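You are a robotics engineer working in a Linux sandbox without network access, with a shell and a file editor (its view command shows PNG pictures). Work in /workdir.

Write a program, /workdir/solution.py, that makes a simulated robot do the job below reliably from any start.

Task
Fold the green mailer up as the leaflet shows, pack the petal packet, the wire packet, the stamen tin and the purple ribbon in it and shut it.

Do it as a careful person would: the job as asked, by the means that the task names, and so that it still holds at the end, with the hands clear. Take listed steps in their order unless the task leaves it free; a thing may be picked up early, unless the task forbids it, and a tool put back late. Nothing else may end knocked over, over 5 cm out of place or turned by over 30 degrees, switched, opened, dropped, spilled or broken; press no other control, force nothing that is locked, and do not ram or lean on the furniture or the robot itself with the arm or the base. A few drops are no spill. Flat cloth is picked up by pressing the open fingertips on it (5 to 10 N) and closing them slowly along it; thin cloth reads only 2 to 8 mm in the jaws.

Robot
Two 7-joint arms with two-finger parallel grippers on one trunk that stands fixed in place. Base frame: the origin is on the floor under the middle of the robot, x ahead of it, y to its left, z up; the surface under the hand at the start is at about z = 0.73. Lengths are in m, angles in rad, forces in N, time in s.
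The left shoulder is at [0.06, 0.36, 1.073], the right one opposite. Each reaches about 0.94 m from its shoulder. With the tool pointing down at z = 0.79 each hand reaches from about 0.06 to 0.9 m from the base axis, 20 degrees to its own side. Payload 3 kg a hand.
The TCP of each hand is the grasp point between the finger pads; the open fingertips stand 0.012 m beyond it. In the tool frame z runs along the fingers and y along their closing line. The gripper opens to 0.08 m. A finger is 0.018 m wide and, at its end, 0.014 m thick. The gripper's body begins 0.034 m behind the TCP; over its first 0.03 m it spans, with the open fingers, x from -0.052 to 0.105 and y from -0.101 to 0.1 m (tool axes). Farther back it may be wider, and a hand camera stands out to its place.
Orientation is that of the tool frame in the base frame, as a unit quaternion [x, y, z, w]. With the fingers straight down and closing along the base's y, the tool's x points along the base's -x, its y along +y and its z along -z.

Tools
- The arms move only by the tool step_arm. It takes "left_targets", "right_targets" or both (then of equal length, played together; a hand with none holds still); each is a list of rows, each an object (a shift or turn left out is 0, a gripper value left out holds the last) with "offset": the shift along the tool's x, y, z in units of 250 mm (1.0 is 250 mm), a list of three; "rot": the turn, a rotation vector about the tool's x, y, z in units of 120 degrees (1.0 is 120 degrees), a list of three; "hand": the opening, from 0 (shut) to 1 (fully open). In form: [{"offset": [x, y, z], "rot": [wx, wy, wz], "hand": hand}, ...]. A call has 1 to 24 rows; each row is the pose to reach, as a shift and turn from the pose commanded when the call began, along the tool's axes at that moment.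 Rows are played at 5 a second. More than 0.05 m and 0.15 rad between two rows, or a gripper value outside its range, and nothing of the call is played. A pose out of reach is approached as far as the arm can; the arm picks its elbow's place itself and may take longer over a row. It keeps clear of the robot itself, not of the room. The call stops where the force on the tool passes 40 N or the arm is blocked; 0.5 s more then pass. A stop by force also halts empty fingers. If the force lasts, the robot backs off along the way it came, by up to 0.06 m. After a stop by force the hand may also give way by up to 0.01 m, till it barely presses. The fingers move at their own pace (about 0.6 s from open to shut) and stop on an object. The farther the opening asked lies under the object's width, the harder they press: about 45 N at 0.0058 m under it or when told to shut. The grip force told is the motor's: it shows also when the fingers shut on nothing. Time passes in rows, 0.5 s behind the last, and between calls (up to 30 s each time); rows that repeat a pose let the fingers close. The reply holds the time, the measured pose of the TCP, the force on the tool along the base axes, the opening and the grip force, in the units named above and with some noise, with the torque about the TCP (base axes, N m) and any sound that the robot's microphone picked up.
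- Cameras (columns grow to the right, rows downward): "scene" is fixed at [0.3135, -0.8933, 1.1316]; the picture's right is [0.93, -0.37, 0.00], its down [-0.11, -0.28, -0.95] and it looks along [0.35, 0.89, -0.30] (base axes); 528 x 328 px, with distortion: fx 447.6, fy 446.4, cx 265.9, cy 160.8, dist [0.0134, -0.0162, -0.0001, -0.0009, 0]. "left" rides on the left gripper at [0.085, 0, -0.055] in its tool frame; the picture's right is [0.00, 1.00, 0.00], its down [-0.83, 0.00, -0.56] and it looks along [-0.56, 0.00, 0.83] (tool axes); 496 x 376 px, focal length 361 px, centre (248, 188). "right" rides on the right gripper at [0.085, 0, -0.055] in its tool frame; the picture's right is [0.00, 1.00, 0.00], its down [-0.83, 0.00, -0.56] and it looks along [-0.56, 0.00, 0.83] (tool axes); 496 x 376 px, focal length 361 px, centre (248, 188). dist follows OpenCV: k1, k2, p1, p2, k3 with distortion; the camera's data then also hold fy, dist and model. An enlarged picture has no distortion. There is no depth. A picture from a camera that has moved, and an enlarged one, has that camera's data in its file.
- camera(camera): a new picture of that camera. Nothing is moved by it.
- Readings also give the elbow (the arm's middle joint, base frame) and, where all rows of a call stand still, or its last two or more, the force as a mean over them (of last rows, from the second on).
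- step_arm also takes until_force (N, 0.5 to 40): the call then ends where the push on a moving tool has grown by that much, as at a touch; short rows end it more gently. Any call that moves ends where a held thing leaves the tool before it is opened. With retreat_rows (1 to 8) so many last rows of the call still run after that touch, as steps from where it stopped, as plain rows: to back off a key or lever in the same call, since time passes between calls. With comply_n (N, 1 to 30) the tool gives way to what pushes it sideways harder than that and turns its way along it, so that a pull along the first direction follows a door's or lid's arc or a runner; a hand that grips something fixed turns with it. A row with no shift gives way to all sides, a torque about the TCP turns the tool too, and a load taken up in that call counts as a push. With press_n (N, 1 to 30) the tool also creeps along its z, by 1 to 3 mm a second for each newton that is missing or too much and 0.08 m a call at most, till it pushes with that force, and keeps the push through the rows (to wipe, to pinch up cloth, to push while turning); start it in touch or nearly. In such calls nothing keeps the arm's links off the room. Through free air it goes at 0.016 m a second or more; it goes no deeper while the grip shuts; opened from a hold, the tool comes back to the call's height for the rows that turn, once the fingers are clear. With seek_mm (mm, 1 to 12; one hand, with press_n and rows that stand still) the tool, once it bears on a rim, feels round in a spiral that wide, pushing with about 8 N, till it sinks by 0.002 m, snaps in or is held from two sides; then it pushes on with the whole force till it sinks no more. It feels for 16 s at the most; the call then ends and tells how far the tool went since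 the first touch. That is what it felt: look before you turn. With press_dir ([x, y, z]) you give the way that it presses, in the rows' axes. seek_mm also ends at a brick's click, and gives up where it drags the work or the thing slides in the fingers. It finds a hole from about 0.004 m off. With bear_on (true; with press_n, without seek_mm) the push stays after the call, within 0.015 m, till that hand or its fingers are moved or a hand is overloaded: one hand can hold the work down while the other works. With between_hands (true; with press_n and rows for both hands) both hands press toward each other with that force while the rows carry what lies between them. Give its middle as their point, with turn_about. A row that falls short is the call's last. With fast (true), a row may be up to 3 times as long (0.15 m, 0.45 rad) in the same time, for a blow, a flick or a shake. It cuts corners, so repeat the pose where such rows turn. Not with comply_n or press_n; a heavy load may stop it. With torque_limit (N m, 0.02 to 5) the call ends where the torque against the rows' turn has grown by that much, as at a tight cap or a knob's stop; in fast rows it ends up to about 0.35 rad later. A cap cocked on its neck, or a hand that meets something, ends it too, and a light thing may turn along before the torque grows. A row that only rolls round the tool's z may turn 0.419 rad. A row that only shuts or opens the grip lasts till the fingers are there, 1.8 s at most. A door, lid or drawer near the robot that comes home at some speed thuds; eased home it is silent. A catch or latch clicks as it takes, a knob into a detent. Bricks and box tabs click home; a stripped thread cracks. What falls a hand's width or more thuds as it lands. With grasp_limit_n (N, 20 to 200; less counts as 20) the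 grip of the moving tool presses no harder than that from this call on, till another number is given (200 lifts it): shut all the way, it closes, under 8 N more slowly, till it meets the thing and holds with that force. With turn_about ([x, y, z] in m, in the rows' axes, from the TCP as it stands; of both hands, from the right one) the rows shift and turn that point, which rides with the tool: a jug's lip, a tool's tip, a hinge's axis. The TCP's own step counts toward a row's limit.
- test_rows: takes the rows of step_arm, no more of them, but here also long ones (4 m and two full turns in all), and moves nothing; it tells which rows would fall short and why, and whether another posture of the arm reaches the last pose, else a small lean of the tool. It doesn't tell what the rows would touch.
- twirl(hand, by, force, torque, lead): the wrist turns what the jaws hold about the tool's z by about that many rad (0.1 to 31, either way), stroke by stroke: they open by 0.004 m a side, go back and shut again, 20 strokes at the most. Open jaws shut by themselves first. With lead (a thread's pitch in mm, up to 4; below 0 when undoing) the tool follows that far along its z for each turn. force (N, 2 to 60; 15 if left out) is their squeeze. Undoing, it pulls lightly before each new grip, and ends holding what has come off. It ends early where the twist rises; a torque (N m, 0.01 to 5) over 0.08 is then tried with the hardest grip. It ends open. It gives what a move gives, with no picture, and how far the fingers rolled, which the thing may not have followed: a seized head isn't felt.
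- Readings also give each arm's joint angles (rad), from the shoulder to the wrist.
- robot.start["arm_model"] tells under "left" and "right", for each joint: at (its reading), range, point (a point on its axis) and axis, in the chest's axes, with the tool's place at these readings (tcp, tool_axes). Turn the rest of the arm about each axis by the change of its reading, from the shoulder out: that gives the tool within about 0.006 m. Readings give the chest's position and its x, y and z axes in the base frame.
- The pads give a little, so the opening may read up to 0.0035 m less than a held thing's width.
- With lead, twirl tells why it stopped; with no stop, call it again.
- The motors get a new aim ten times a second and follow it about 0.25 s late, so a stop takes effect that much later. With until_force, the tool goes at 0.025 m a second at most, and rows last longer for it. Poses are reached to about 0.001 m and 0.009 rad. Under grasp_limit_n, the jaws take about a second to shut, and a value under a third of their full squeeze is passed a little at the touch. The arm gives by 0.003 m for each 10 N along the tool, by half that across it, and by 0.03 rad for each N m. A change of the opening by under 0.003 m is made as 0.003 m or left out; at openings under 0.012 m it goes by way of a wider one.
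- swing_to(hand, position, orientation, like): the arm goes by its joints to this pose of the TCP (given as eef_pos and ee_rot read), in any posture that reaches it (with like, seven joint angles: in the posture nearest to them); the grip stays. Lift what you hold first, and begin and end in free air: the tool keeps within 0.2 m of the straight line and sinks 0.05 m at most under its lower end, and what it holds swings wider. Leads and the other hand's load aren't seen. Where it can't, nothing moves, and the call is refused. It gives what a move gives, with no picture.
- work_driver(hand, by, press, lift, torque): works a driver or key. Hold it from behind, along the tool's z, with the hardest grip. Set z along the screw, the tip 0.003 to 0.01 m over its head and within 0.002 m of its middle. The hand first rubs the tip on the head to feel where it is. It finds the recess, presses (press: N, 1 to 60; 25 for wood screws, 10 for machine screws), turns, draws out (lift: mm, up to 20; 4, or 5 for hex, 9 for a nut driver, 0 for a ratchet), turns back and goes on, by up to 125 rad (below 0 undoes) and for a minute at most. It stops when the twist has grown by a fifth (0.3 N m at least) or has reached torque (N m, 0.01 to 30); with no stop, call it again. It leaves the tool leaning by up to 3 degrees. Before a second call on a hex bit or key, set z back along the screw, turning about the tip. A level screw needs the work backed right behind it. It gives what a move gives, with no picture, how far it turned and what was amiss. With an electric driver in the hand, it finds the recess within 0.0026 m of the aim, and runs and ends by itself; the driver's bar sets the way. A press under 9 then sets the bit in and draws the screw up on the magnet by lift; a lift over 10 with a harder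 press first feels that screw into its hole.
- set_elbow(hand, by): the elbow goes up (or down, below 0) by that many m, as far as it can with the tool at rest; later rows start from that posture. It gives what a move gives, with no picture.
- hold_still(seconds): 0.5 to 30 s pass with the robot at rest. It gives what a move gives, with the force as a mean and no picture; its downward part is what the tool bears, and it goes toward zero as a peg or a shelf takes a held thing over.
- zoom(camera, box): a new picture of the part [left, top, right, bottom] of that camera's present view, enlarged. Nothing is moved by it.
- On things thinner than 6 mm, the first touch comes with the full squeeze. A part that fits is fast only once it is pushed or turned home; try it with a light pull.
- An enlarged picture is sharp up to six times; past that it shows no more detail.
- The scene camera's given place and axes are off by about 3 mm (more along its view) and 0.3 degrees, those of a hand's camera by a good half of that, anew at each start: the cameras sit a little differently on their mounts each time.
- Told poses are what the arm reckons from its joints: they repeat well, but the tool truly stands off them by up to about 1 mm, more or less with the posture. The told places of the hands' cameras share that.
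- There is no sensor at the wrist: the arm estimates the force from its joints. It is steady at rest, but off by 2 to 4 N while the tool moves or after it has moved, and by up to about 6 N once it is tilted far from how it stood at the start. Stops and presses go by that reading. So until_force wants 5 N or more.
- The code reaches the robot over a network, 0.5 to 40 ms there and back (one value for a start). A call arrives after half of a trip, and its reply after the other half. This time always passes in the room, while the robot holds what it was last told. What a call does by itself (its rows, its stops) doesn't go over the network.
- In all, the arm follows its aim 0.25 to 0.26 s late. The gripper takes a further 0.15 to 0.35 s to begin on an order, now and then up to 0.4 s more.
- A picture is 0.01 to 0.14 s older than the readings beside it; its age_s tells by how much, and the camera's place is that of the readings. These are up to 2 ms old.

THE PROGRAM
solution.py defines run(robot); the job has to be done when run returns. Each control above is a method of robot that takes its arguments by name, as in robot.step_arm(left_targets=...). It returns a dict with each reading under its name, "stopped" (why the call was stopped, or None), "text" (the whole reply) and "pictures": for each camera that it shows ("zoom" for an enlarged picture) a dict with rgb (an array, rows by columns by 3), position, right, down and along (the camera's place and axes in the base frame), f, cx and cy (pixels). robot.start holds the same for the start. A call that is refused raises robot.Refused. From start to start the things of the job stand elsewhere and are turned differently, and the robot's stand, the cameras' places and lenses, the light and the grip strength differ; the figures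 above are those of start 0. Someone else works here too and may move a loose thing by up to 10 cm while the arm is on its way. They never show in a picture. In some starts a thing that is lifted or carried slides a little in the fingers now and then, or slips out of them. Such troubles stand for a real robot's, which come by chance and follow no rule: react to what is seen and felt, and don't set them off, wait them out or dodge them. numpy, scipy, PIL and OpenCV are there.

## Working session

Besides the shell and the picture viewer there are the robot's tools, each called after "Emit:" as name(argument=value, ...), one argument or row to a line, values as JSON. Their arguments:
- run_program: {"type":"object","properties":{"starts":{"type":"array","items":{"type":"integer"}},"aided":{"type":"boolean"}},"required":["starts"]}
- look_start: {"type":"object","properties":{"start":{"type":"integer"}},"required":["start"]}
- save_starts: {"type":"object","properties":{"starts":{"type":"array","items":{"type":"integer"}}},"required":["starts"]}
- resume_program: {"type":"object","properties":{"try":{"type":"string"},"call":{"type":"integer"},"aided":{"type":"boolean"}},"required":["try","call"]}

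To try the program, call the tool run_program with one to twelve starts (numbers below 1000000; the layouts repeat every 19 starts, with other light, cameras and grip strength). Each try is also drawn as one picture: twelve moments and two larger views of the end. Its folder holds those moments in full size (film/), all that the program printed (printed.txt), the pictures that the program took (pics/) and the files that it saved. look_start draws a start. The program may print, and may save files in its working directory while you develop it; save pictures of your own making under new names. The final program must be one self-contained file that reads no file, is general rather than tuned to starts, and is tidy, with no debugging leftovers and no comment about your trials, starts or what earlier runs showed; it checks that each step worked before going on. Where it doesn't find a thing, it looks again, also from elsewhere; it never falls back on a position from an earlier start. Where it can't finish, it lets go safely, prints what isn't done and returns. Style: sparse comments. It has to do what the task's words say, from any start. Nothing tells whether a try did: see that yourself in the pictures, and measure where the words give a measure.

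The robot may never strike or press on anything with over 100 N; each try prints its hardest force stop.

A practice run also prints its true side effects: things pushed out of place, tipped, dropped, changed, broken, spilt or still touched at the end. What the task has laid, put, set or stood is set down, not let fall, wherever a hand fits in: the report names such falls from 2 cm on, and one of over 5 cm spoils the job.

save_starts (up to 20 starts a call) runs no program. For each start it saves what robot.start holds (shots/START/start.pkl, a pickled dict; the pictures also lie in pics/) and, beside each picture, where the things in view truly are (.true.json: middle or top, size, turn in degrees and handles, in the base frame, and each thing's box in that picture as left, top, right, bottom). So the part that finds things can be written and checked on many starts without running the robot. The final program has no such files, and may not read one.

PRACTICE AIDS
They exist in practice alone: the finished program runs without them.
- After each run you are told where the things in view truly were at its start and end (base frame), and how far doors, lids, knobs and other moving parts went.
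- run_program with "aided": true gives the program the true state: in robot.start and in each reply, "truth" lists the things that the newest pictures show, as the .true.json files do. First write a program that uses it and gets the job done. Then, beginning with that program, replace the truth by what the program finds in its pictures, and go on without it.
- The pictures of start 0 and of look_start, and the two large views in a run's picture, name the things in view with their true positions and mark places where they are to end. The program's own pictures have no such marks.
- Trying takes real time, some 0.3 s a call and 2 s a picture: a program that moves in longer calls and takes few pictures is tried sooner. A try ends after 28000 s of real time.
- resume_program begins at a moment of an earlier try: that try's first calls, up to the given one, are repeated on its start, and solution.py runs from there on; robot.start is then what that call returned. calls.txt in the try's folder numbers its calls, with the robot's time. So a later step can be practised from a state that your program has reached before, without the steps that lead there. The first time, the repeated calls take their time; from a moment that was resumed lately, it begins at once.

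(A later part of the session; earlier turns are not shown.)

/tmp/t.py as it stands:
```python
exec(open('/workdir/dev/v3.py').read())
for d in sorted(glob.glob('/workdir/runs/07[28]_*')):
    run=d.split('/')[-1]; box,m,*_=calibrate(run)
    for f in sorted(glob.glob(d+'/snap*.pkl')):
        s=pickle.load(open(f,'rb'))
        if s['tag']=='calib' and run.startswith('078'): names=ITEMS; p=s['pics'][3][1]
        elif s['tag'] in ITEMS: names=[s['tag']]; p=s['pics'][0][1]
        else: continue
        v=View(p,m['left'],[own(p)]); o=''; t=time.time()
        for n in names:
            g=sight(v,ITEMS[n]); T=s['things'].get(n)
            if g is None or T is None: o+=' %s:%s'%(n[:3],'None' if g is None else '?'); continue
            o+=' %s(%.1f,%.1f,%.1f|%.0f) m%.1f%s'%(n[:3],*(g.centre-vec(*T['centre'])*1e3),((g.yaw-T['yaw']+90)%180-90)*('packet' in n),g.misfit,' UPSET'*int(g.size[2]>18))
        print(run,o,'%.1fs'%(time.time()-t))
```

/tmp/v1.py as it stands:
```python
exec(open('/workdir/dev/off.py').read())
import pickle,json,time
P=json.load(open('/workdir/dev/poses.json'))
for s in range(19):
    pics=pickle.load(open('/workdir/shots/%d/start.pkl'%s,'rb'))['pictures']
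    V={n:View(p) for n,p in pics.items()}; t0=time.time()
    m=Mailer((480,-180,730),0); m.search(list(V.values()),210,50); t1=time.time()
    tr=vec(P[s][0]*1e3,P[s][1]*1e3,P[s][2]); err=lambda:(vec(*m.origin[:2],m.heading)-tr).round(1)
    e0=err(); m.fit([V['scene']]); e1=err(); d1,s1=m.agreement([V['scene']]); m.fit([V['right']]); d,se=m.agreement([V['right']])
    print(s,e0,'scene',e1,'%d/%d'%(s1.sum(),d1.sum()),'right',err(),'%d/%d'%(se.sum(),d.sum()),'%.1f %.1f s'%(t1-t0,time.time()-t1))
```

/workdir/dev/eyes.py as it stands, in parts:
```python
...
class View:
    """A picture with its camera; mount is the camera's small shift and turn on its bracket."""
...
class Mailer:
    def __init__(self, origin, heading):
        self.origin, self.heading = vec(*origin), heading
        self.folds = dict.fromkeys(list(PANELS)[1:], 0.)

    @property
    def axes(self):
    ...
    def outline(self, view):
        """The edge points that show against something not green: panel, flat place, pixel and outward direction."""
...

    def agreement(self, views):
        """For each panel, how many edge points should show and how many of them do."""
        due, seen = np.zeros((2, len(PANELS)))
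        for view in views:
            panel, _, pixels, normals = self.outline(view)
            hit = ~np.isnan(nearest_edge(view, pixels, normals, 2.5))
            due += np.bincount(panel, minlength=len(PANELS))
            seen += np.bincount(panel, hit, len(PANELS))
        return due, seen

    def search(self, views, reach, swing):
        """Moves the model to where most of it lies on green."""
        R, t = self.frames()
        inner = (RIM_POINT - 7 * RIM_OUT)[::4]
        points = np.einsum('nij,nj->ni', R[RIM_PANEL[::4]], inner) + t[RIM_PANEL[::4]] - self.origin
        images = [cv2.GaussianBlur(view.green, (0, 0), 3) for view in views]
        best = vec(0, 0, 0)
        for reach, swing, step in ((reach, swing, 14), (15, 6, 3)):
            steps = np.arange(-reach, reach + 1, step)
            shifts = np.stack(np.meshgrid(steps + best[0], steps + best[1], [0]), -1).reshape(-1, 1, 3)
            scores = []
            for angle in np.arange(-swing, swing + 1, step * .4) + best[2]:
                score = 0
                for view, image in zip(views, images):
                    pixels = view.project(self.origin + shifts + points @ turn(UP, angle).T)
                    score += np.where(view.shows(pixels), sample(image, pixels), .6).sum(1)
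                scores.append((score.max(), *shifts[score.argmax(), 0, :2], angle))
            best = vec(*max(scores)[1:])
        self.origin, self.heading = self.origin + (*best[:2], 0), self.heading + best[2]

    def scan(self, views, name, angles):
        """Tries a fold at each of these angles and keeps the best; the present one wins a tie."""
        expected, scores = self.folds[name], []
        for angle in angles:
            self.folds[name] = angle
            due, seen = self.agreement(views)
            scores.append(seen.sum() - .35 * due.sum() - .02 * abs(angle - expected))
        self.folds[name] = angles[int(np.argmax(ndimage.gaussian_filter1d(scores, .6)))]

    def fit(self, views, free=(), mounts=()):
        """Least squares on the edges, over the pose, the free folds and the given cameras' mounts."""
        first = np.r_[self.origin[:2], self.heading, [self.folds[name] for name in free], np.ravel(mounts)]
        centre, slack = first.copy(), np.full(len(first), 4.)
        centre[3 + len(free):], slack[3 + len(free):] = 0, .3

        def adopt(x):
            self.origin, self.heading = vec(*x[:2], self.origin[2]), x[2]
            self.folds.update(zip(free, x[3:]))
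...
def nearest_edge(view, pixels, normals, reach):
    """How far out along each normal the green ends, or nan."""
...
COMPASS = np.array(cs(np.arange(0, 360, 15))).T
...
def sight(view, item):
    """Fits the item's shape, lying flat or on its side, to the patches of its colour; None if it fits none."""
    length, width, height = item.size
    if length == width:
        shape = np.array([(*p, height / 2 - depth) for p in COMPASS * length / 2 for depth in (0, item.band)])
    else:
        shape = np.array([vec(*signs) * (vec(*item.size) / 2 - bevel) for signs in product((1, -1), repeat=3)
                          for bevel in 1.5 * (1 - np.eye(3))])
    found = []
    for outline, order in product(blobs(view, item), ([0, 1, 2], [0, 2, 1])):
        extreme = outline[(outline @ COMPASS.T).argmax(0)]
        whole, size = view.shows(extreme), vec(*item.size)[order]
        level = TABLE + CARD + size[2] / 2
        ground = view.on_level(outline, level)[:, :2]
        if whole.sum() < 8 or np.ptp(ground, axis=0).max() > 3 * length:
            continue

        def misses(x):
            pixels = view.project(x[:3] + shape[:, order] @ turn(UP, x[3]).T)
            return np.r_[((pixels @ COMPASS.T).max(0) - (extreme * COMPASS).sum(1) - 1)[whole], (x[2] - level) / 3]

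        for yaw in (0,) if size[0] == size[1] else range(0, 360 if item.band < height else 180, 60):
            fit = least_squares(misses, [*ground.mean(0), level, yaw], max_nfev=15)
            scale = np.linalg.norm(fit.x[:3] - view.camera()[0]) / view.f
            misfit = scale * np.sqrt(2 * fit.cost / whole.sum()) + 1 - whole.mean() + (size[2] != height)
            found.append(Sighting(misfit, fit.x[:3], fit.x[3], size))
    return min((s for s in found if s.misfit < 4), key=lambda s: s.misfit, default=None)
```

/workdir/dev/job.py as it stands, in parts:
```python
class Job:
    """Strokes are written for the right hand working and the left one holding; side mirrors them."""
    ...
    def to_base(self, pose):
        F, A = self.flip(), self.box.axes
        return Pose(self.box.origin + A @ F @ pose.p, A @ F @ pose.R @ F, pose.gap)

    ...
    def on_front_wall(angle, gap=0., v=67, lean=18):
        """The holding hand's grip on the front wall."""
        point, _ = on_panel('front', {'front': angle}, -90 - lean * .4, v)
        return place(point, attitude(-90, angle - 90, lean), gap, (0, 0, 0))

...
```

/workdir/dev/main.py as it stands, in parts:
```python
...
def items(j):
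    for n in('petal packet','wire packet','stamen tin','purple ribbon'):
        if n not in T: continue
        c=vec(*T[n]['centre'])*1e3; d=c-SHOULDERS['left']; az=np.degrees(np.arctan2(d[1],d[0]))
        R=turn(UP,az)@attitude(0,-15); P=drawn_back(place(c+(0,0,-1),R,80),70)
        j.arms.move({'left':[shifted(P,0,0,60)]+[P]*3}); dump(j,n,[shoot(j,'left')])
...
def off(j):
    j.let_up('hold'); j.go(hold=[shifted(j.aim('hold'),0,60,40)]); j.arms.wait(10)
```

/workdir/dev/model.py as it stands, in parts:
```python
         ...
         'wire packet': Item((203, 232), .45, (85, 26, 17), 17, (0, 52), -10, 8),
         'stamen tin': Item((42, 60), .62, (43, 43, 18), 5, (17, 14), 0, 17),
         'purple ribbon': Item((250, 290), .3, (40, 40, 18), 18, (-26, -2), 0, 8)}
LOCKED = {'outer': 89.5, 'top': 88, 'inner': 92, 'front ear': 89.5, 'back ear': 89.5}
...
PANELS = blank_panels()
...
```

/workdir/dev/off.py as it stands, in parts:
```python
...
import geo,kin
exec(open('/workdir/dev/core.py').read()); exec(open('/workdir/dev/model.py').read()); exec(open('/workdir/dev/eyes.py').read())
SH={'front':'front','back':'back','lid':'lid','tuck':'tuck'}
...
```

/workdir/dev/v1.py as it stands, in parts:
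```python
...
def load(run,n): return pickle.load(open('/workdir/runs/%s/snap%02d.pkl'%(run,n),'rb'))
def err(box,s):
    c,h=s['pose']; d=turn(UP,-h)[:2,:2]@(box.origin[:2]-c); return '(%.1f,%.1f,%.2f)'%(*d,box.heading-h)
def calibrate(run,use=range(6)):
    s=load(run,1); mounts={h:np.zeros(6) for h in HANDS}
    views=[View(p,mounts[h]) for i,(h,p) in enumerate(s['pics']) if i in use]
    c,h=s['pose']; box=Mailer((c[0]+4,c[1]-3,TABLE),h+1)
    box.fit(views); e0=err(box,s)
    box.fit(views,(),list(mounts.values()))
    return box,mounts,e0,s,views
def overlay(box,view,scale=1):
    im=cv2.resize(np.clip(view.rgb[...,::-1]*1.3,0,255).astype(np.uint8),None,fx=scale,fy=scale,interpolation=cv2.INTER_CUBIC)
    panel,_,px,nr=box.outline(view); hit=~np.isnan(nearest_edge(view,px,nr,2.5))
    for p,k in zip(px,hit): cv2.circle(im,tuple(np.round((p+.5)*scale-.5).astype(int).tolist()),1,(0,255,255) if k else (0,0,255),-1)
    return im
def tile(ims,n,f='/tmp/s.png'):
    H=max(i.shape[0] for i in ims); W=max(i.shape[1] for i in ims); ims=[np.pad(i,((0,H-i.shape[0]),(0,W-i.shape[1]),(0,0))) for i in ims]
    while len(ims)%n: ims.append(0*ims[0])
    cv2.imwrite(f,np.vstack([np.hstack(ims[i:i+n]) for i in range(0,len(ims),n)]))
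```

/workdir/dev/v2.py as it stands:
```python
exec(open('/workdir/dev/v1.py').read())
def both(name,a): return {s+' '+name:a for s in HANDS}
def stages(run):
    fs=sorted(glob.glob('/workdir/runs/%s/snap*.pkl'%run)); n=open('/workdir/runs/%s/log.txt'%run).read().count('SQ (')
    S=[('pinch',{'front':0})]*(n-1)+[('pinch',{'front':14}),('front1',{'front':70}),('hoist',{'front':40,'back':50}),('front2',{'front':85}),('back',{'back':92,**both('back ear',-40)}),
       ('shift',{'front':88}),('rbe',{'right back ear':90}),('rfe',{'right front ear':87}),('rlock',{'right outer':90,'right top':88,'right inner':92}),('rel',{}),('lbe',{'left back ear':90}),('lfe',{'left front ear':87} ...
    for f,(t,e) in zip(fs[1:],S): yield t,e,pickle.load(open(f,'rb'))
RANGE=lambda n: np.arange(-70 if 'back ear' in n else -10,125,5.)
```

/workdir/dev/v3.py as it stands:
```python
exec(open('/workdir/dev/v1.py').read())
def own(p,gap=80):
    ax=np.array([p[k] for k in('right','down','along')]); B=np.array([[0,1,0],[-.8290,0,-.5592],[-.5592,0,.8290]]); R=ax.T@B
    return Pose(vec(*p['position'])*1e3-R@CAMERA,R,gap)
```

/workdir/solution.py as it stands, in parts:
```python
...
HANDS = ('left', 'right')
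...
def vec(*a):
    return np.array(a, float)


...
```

```bash
cd /workdir; python3 - <<'E'
p='/workdir/dev/eyes.py'; s=open(p).read()
s=s.replace("""(extreme * COMPASS).sum(1) - 1)[whole], (x[2] - level) / 3]""","""(extreme * COMPASS).sum(1) - 1)[whole]""").replace("return np.r_[((pixels @ COMPASS.T)","return ((pixels @ COMPASS.T)")
s=s.replace("""            fit = least_squares(misses, [*ground.mean(0), level, yaw], max_nfev=15)
""","""            guess, slack = vec(*ground.mean(0), level, yaw), vec(99, 99, 3, 180)
            fit = least_squares(misses, guess, bounds=(guess - slack, guess + slack), max_nfev=20)
""")
s=s.replace("""        self.folds = dict.fromkeys(list(PANELS)[1:], 0.)
""","""        self.folds = dict.fromkeys(list(PANELS)[1:], 0.)
        self.loose = {'front', 'back', 'lid'}
""")
a=s.index("    def agreement("); b=s.index("    def search(")
s=s[:a]+'''    def agreement(self, views):
        """How many edge points should show, and how many of them do."""
        due = seen = 0
        for view in views:
            _, _, pixels, normals = self.outline(view)
            due += len(pixels)
            seen += np.isfinite(nearest_edge(view, pixels, normals, 2.5)).sum()
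        return due, seen

'''+s[b:]
a=s.index("    def scan("); b=s.index("    def fit(")
s=s[:a]+'''    def scan(self, views, name):
        """Tries a fold at all its angles, or a side in all its states, and keeps the best; the expected wins a tie."""
        side, _, part = name.partition(' ')
        if part == 'outer':
            states = [(a, 4, 4) for a in range(0, 75, 5)] + [(a, 35, 70) for a in range(35, 75, 5)] + [(89.5, 88, 92)]
            options = [{side + ' ' + n: a for n, a in zip(('outer', 'top', 'inner'), state)} for state in states]
        else:
            options = [{name: a} for a in range(-70 if part == 'back ear' else -8, 121, 4)]
        expected, scores = self.folds[name], []
        for option in options:
            self.folds.update(option)
            due, seen = self.agreement(views)
            scores.append(seen - .35 * due - .04 * abs(option[name] - expected))
        self.folds.update(options[int(np.argmax(scores))])

    def refound(self, views, doubtful):
        """The mailer as the views show it, looked for ever farther from where it was; None if they don't."""
        for reach, swing in ((0, 0), (28, 11), (140, 45)):
            box = deepcopy(self)
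            if reach:
                box.search(views, reach, swing)
            box.fit(views)
            for name in doubtful:
                box.scan(views, name)
            box.fit(views, sorted(box.loose | set(doubtful)))
            due, seen = box.agreement(views)
            if seen > max(60, .86 * due):
                return box

'''+s[b:]
open(p,'w').write(s)
p='/workdir/dev/model.py'; s=open(p).read()
s=s.replace("(43, 43, 18), 5","(44, 44, 18), 5")
open(p,'w').write(s)
E
cat > /tmp/t2.py <<'E'
exec(open('/workdir/dev/v2.py').read()); exec(open('/workdir/dev/v3.py').read())
def say(*a): pass
exec(open('/workdir/dev/job.py').read())
for run in sys.argv[1:]:
    box,m,*_=calibrate(run)
    for tag,exp,s in stages(run):
        pics=s['pics'][:1] if s['tag']=='one' else s['pics']
        box.origin,box.heading=s['est'][0].copy(),s['est'][1]; box.folds.update(exp)
        poses=[own(p) for h,p in pics]
        if s['tag']=='one':
            j=Job.__new__(Job); j.box=box; j.side=pics[0][0]; poses.append(j.to_base(j.on_front_wall(88,3)))
        views=[View(p,m[h],poses) for h,p in pics]; t=time.time()
        if 'lock' in tag:
            sd={'r':'right','l':'left'}[tag[0]]; box.folds.update({sd+' '+k:v for k,v in LOCKED.items()}); box.loose-={sd+' front ear',sd+' back ear'}; exp=[sd+' outer']
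        else: box.loose|={n for n in exp if 'ear' in n}
        b=box.refound(views,list(exp))
        if b is None: print(run,tag,'LOST'); continue
        box=b; due,seen=box.agreement(views)
        print(run[4:],tag,err(box,s),'%d/%d'%(seen,due),' '.join('%s=%.0f/%.0f%s'%(SH[n],box.folds[n],s['folds'].get(n,0),'' if s['live'].get(n) else '?') for n in sorted(box.loose|set(exp)) if abs(box.folds[n]-s['folds'].get(n,0))>2.5),'%.1fs'%(time.time()-t))
E
python3 /tmp/t2.py 078_start18 078_start6 078_start16; python3 /tmp/t.py | tail -12
```

```text
start18 pinch (0.1,-0.8,0.00) 494/508  0.5s
start18 pinch (-0.2,-0.8,0.00) 500/510  0.4s
start18 front1 (0.0,-0.5,0.10) 474/483  0.4s
start18 hoist (0.2,-0.8,0.15) 447/464  0.7s
start18 front2 (0.3,-1.2,0.13) 406/462  0.4s
start18 back (0.5,-1.8,-0.16) 353/406  1.1s
start18 shift (-0.2,-1.2,0.13) 93/106  0.2s
078_start18 rbe LOST
078_start18 rfe LOST
start18 rlock (0.4,0.8,0.27) 70/75  0.2s
start18 rel (0.5,-0.0,0.14) 227/260  0.2s
078_start18 lbe LOST
start18 lfe (1.3,-0.8,0.64) 90/92  0.3s
start18 llock (0.8,-0.8,0.00) 178/189  0.3s
start6 pinch (-0.0,0.5,-0.01) 503/513  0.5s
start6 pinch (-0.0,0.7,0.01) 502/513  0.5s
start6 front1 (-0.1,0.9,0.13) 494/505  0.4s
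start6 hoist (0.1,0.2,-0.48) 481/500  0.7s
start6 front2 (-0.1,0.6,-0.06) 439/492  0.4s
start6 back (-0.2,0.2,-0.40) 457/530  1.2s
078_start6 shift LOST
078_start6 rbe LOST
start6 rfe (1.1,1.3,-0.01) 140/148 lbe=-37/-41 0.3s
078_start6 rlock LOST
078_start6 rel LOST
078_start6 lbe LOST
start6 lfe (1.0,-0.2,0.32) 90/92  0.2s
078_start6 llock LOST
start16 pinch (0.0,0.8,0.10) 501/510  0.4s
start16 pinch (-0.0,1.0,0.09) 498/510  0.4s
start16 front1 (-0.6,1.2,0.17) 494/504  0.4s
start16 hoist (-0.4,1.0,0.38) 447/466  0.7s
start16 front2 (-0.3,0.7,0.13) 406/463  0.4s
start16 back (-0.7,0.8,-0.25) 319/363  1.3s
start16 shift (1.5,1.8,-0.60) 115/132 lbe=-34/-39 0.2s
start16 rbe (0.0,0.8,-0.03) 126/141 lbe=-34/-39 0.3s
start16 rfe (-0.4,1.2,0.03) 143/149 lbe=-34/-39 0.2s
078_start16 rlock LOST
start16 rel (-0.1,1.7,0.08) 228/261  0.2s
start16 lbe (1.1,1.6,0.51) 72/83  0.3s
start16 lfe (0.0,0.8,0.01) 90/92  0.2s
start16 llock (-0.2,0.9,-0.25) 179/190  0.3s
078_start18  pet(0.4,0.2,-0.0|-0) m0.4 0.0s
078_start18  wir(0.0,0.5,0.3|-0) m0.2 0.0s
078_start18  sta(-0.9,-0.4,-0.9|0) m0.3 0.1s
078_start18  pur(-0.1,-0.4,-0.0|0) m0.2 0.0s
078_start4  pet(2.4,1.2,-0.0|1) m0.5 wir(5.6,2.3,-5.5|0) m0.6 sta(1.4,-0.3,-0.0|0) m0.8 pur(8.0,5.3,-5.9|0) m1.5 0.2s
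078_start4  pet(1.0,2.0,-0.0|-0) m0.8 0.0s
078_start4  wir(0.6,1.5,0.5|-0) m0.4 0.0s
078_start6  pet(4.2,1.8,-4.5|-0) m0.5 wir(3.1,1.7,-5.5|0) m0.7 sta(0.2,-0.1,-0.0|-0) m0.4 pur(2.5,4.0,-6.0|0) m0.9 0.1s
078_start6  pet(0.7,0.9,-0.0|0) m0.2 0.0s
078_start6  wir(0.4,0.4,0.3|0) m0.2 0.0s
078_start6  sta(2.5,0.6,-2.6|-0) m0.3 0.1s
078_start6  pur(1.1,0.7,-2.1|-0) m0.2 0.0s
```

```bash
cd /workdir; cat > /tmp/t3.py <<'E'
exec(open('/workdir/dev/v2.py').read()); exec(open('/workdir/dev/v3.py').read())
exec(open('/workdir/dev/job.py').read())
ims=[]
for run,tags in (('078_start18',('front2','rbe','lbe')),('078_start6',('shift','rel','llock'))):
    box,m,*_=calibrate(run)
    for tag,exp,s in stages(run):
        pics=s['pics'][:1] if s['tag']=='one' else s['pics']
        box.origin[:2],box.heading=s['pose']; box.folds.update(exp); box.folds.update({k:v for k,v in s['folds'].items() if s['live'][k] or 'ear' in k})
        poses=[own(p) for h,p in pics]
        if s['tag']=='one':
            j=Job.__new__(Job); j.box=box; j.side=pics[0][0]; poses.append(j.to_base(j.on_front_wall(88,3)))
        views=[View(p,m[h],poses) for h,p in pics]
        if tag in tags:
            box.fit(views,['back','lid','front'])
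            for v in views[:2 if tag in('rel','llock') else 1]:
                im=overlay(box,v,2); im[cv2.resize(v.clear,None,fx=2,fy=2)==0,0]+=40; ims.append(im[:,250:750])
tile(ims,4)
E
python3 /tmp/t3.py
```

```text
(no output)
```

View /tmp/s.png

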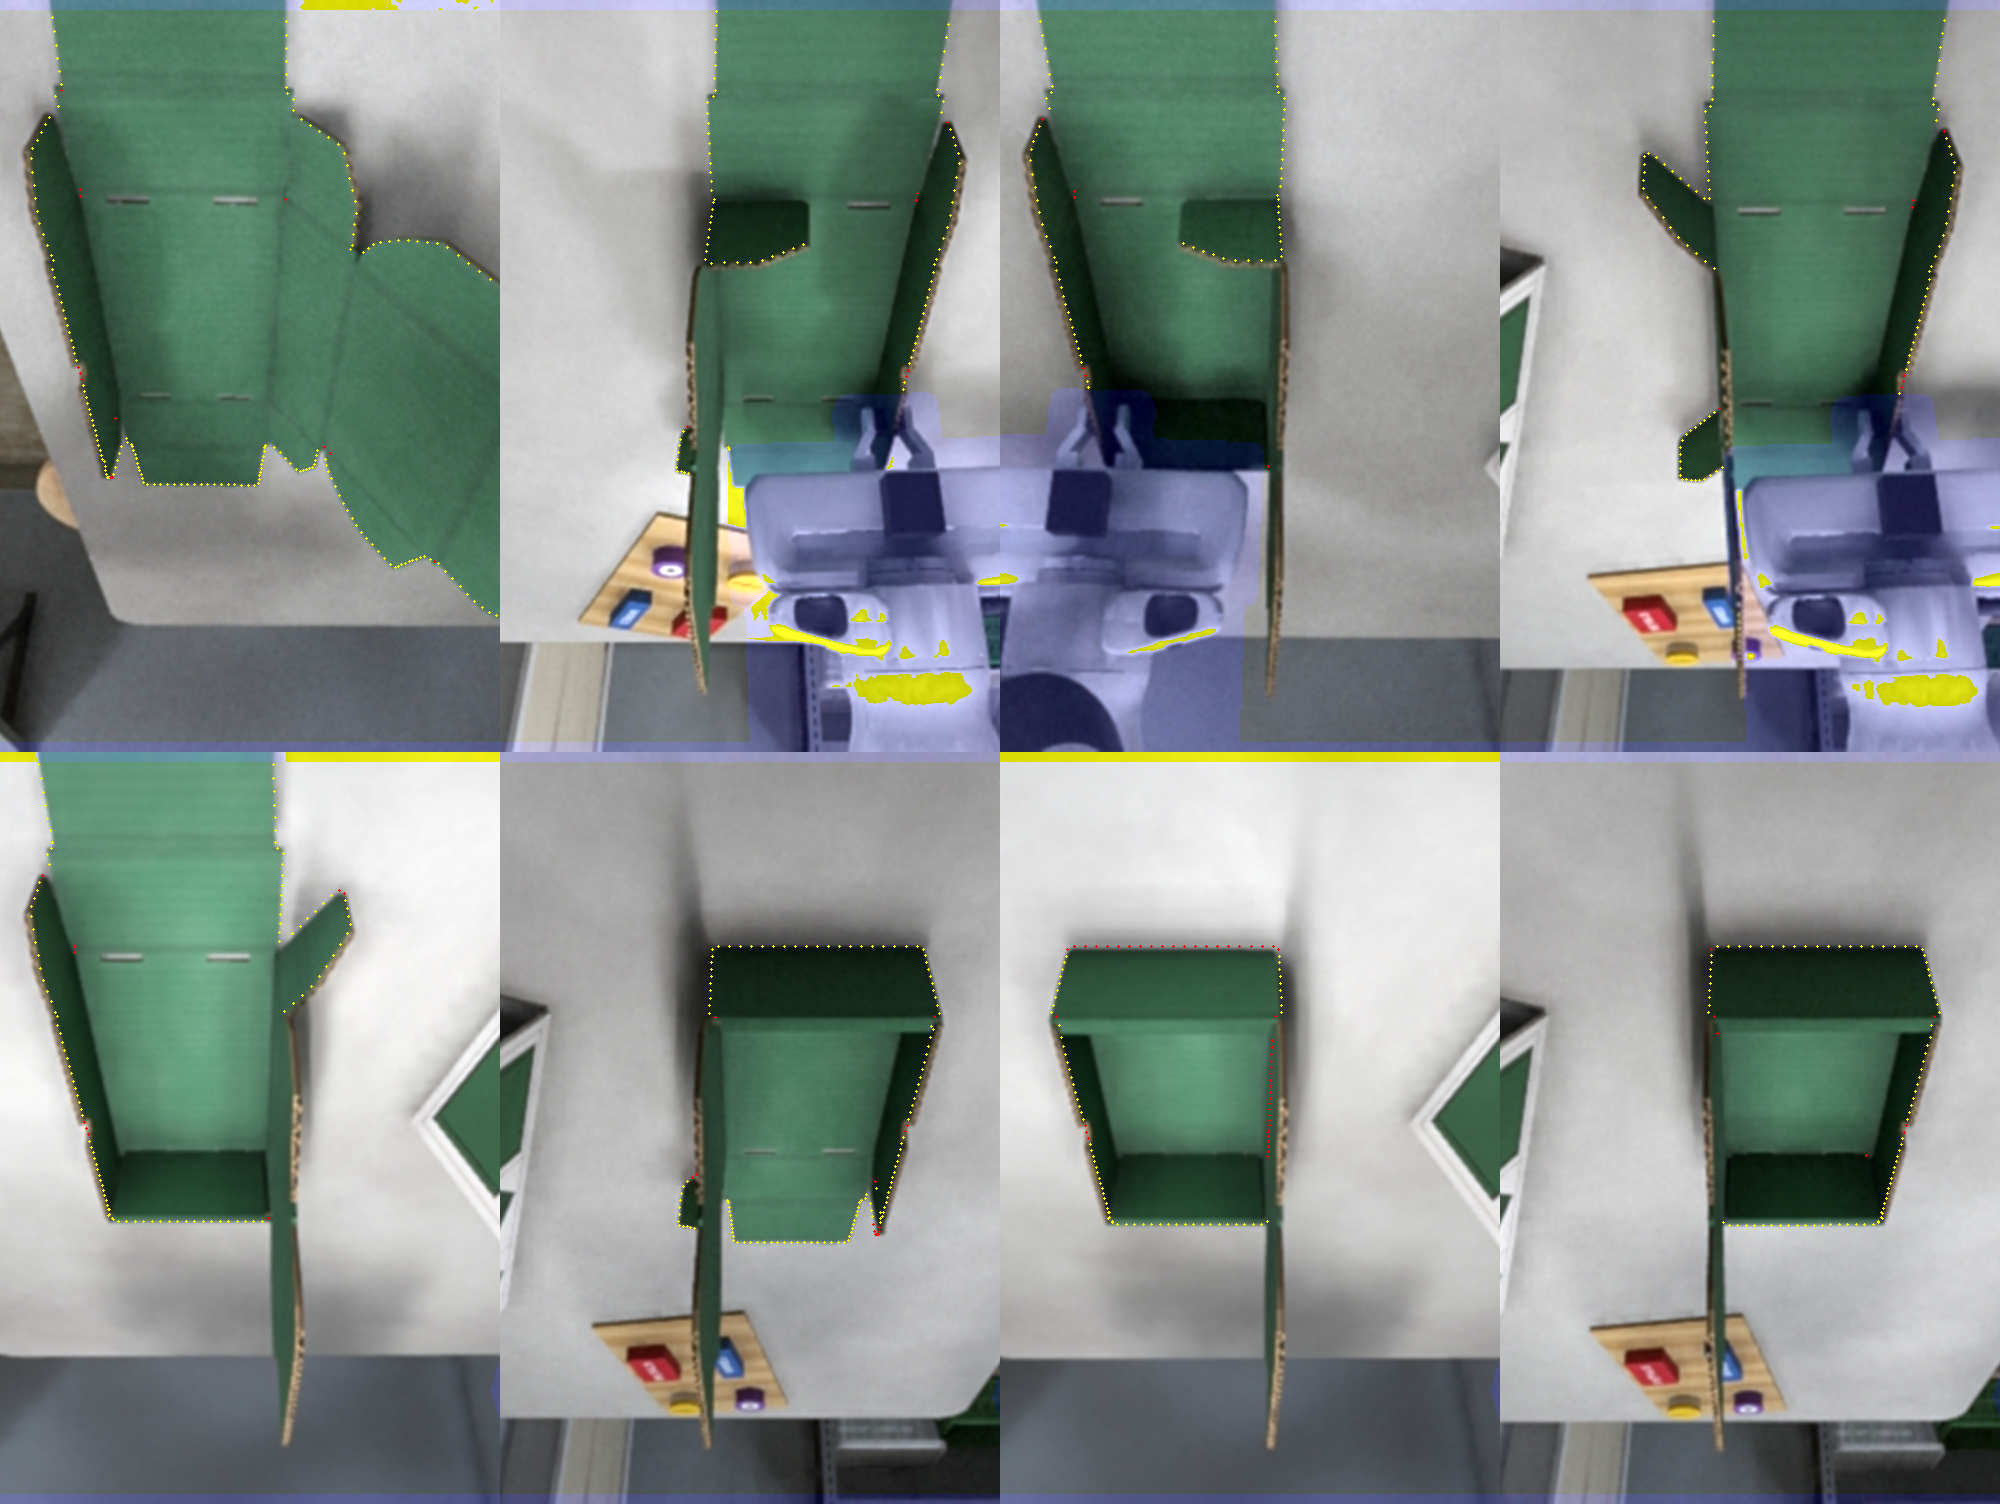

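```bash
cd /workdir; cat > /tmp/t4.py <<'E'
exec(open('/workdir/dev/v2.py').read()); exec(open('/workdir/dev/v3.py').read())
from collections import defaultdict
R=defaultdict(list); N=list(PANELS)
for run in ('078_start18','078_start6','078_start16','078_start4'):
    box,m,*_=calibrate(run); c,h=load(run,1)['pose']; d=box.origin[:2]-c
    for tag,exp,s in stages(run):
        if tag!='llock': continue
        box.origin[:2],box.heading=s['pose'][0]+d,s['pose'][1]; box.folds.update({sd+' '+k:v for k,v in LOCKED.items() for sd in HANDS}); box.folds.update(front=89,back=89.7,lid=2)
        for hd,p in s['pics']:
            v=View(p,m[hd],[own(p)]); panel,flat,px,nr=box.outline(v); off=nearest_edge(v,px,nr,6)
            for k in set(panel):
                f=flat[panel==k]; o=off[panel==k]
                for key in set(map(tuple,np.round(nr[panel==k]).astype(int).tolist())):
                    sel=(np.round(nr[panel==k])==key).all(1)
                    if sel.sum()>4: R[hd,N[k],key].append('%.1f(%d/%d)'%(np.nanmedian(o[sel]) if np.isfinite(o[sel]).any() else 99,np.isfinite(o[sel]).sum(),sel.sum()))
for k in sorted(R): print(k,*R[k])
E
python3 /tmp/t4.py
```

```text
('left', 'front', (-1, 0)) -1.0(31/31) -1.1(31/31) -0.7(31/31) -0.5(31/31)
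('left', 'left outer', (-1, 0)) -0.7(10/10) -1.6(10/10) -1.0(10/10) -0.6(10/10)
('left', 'left outer', (0, -1)) -0.6(19/19) -2.1(19/19) -2.1(19/19) -1.7(19/19)
('left', 'left outer', (1, 0)) 0.1(10/10) -0.1(9/10) -0.5(10/10) -0.4(10/10)
('left', 'right top', (0, 1)) 0.0(18/18) 0.0(18/18) 0.1(18/18) 0.1(18/18)
('right', 'front', (1, 0)) -1.3(31/31) -1.3(31/31) -0.3(31/31) -1.0(31/31)
('right', 'left top', (0, 1)) -0.3(18/18) 0.1(18/18) 0.1(18/18) -0.2(18/18)
('right', 'right outer', (-1, 0)) -0.1(10/10) 0.5(9/10) -1.0(10/10) -0.8(10/10)
('right', 'right outer', (0, -1)) -1.1(19/19) -1.6(19/19) -1.1(19/19) -1.1(19/19)
('right', 'right outer', (1, 0)) -1.8(10/10) -1.8(10/10) -0.2(10/10) -1.1(10/10)
```

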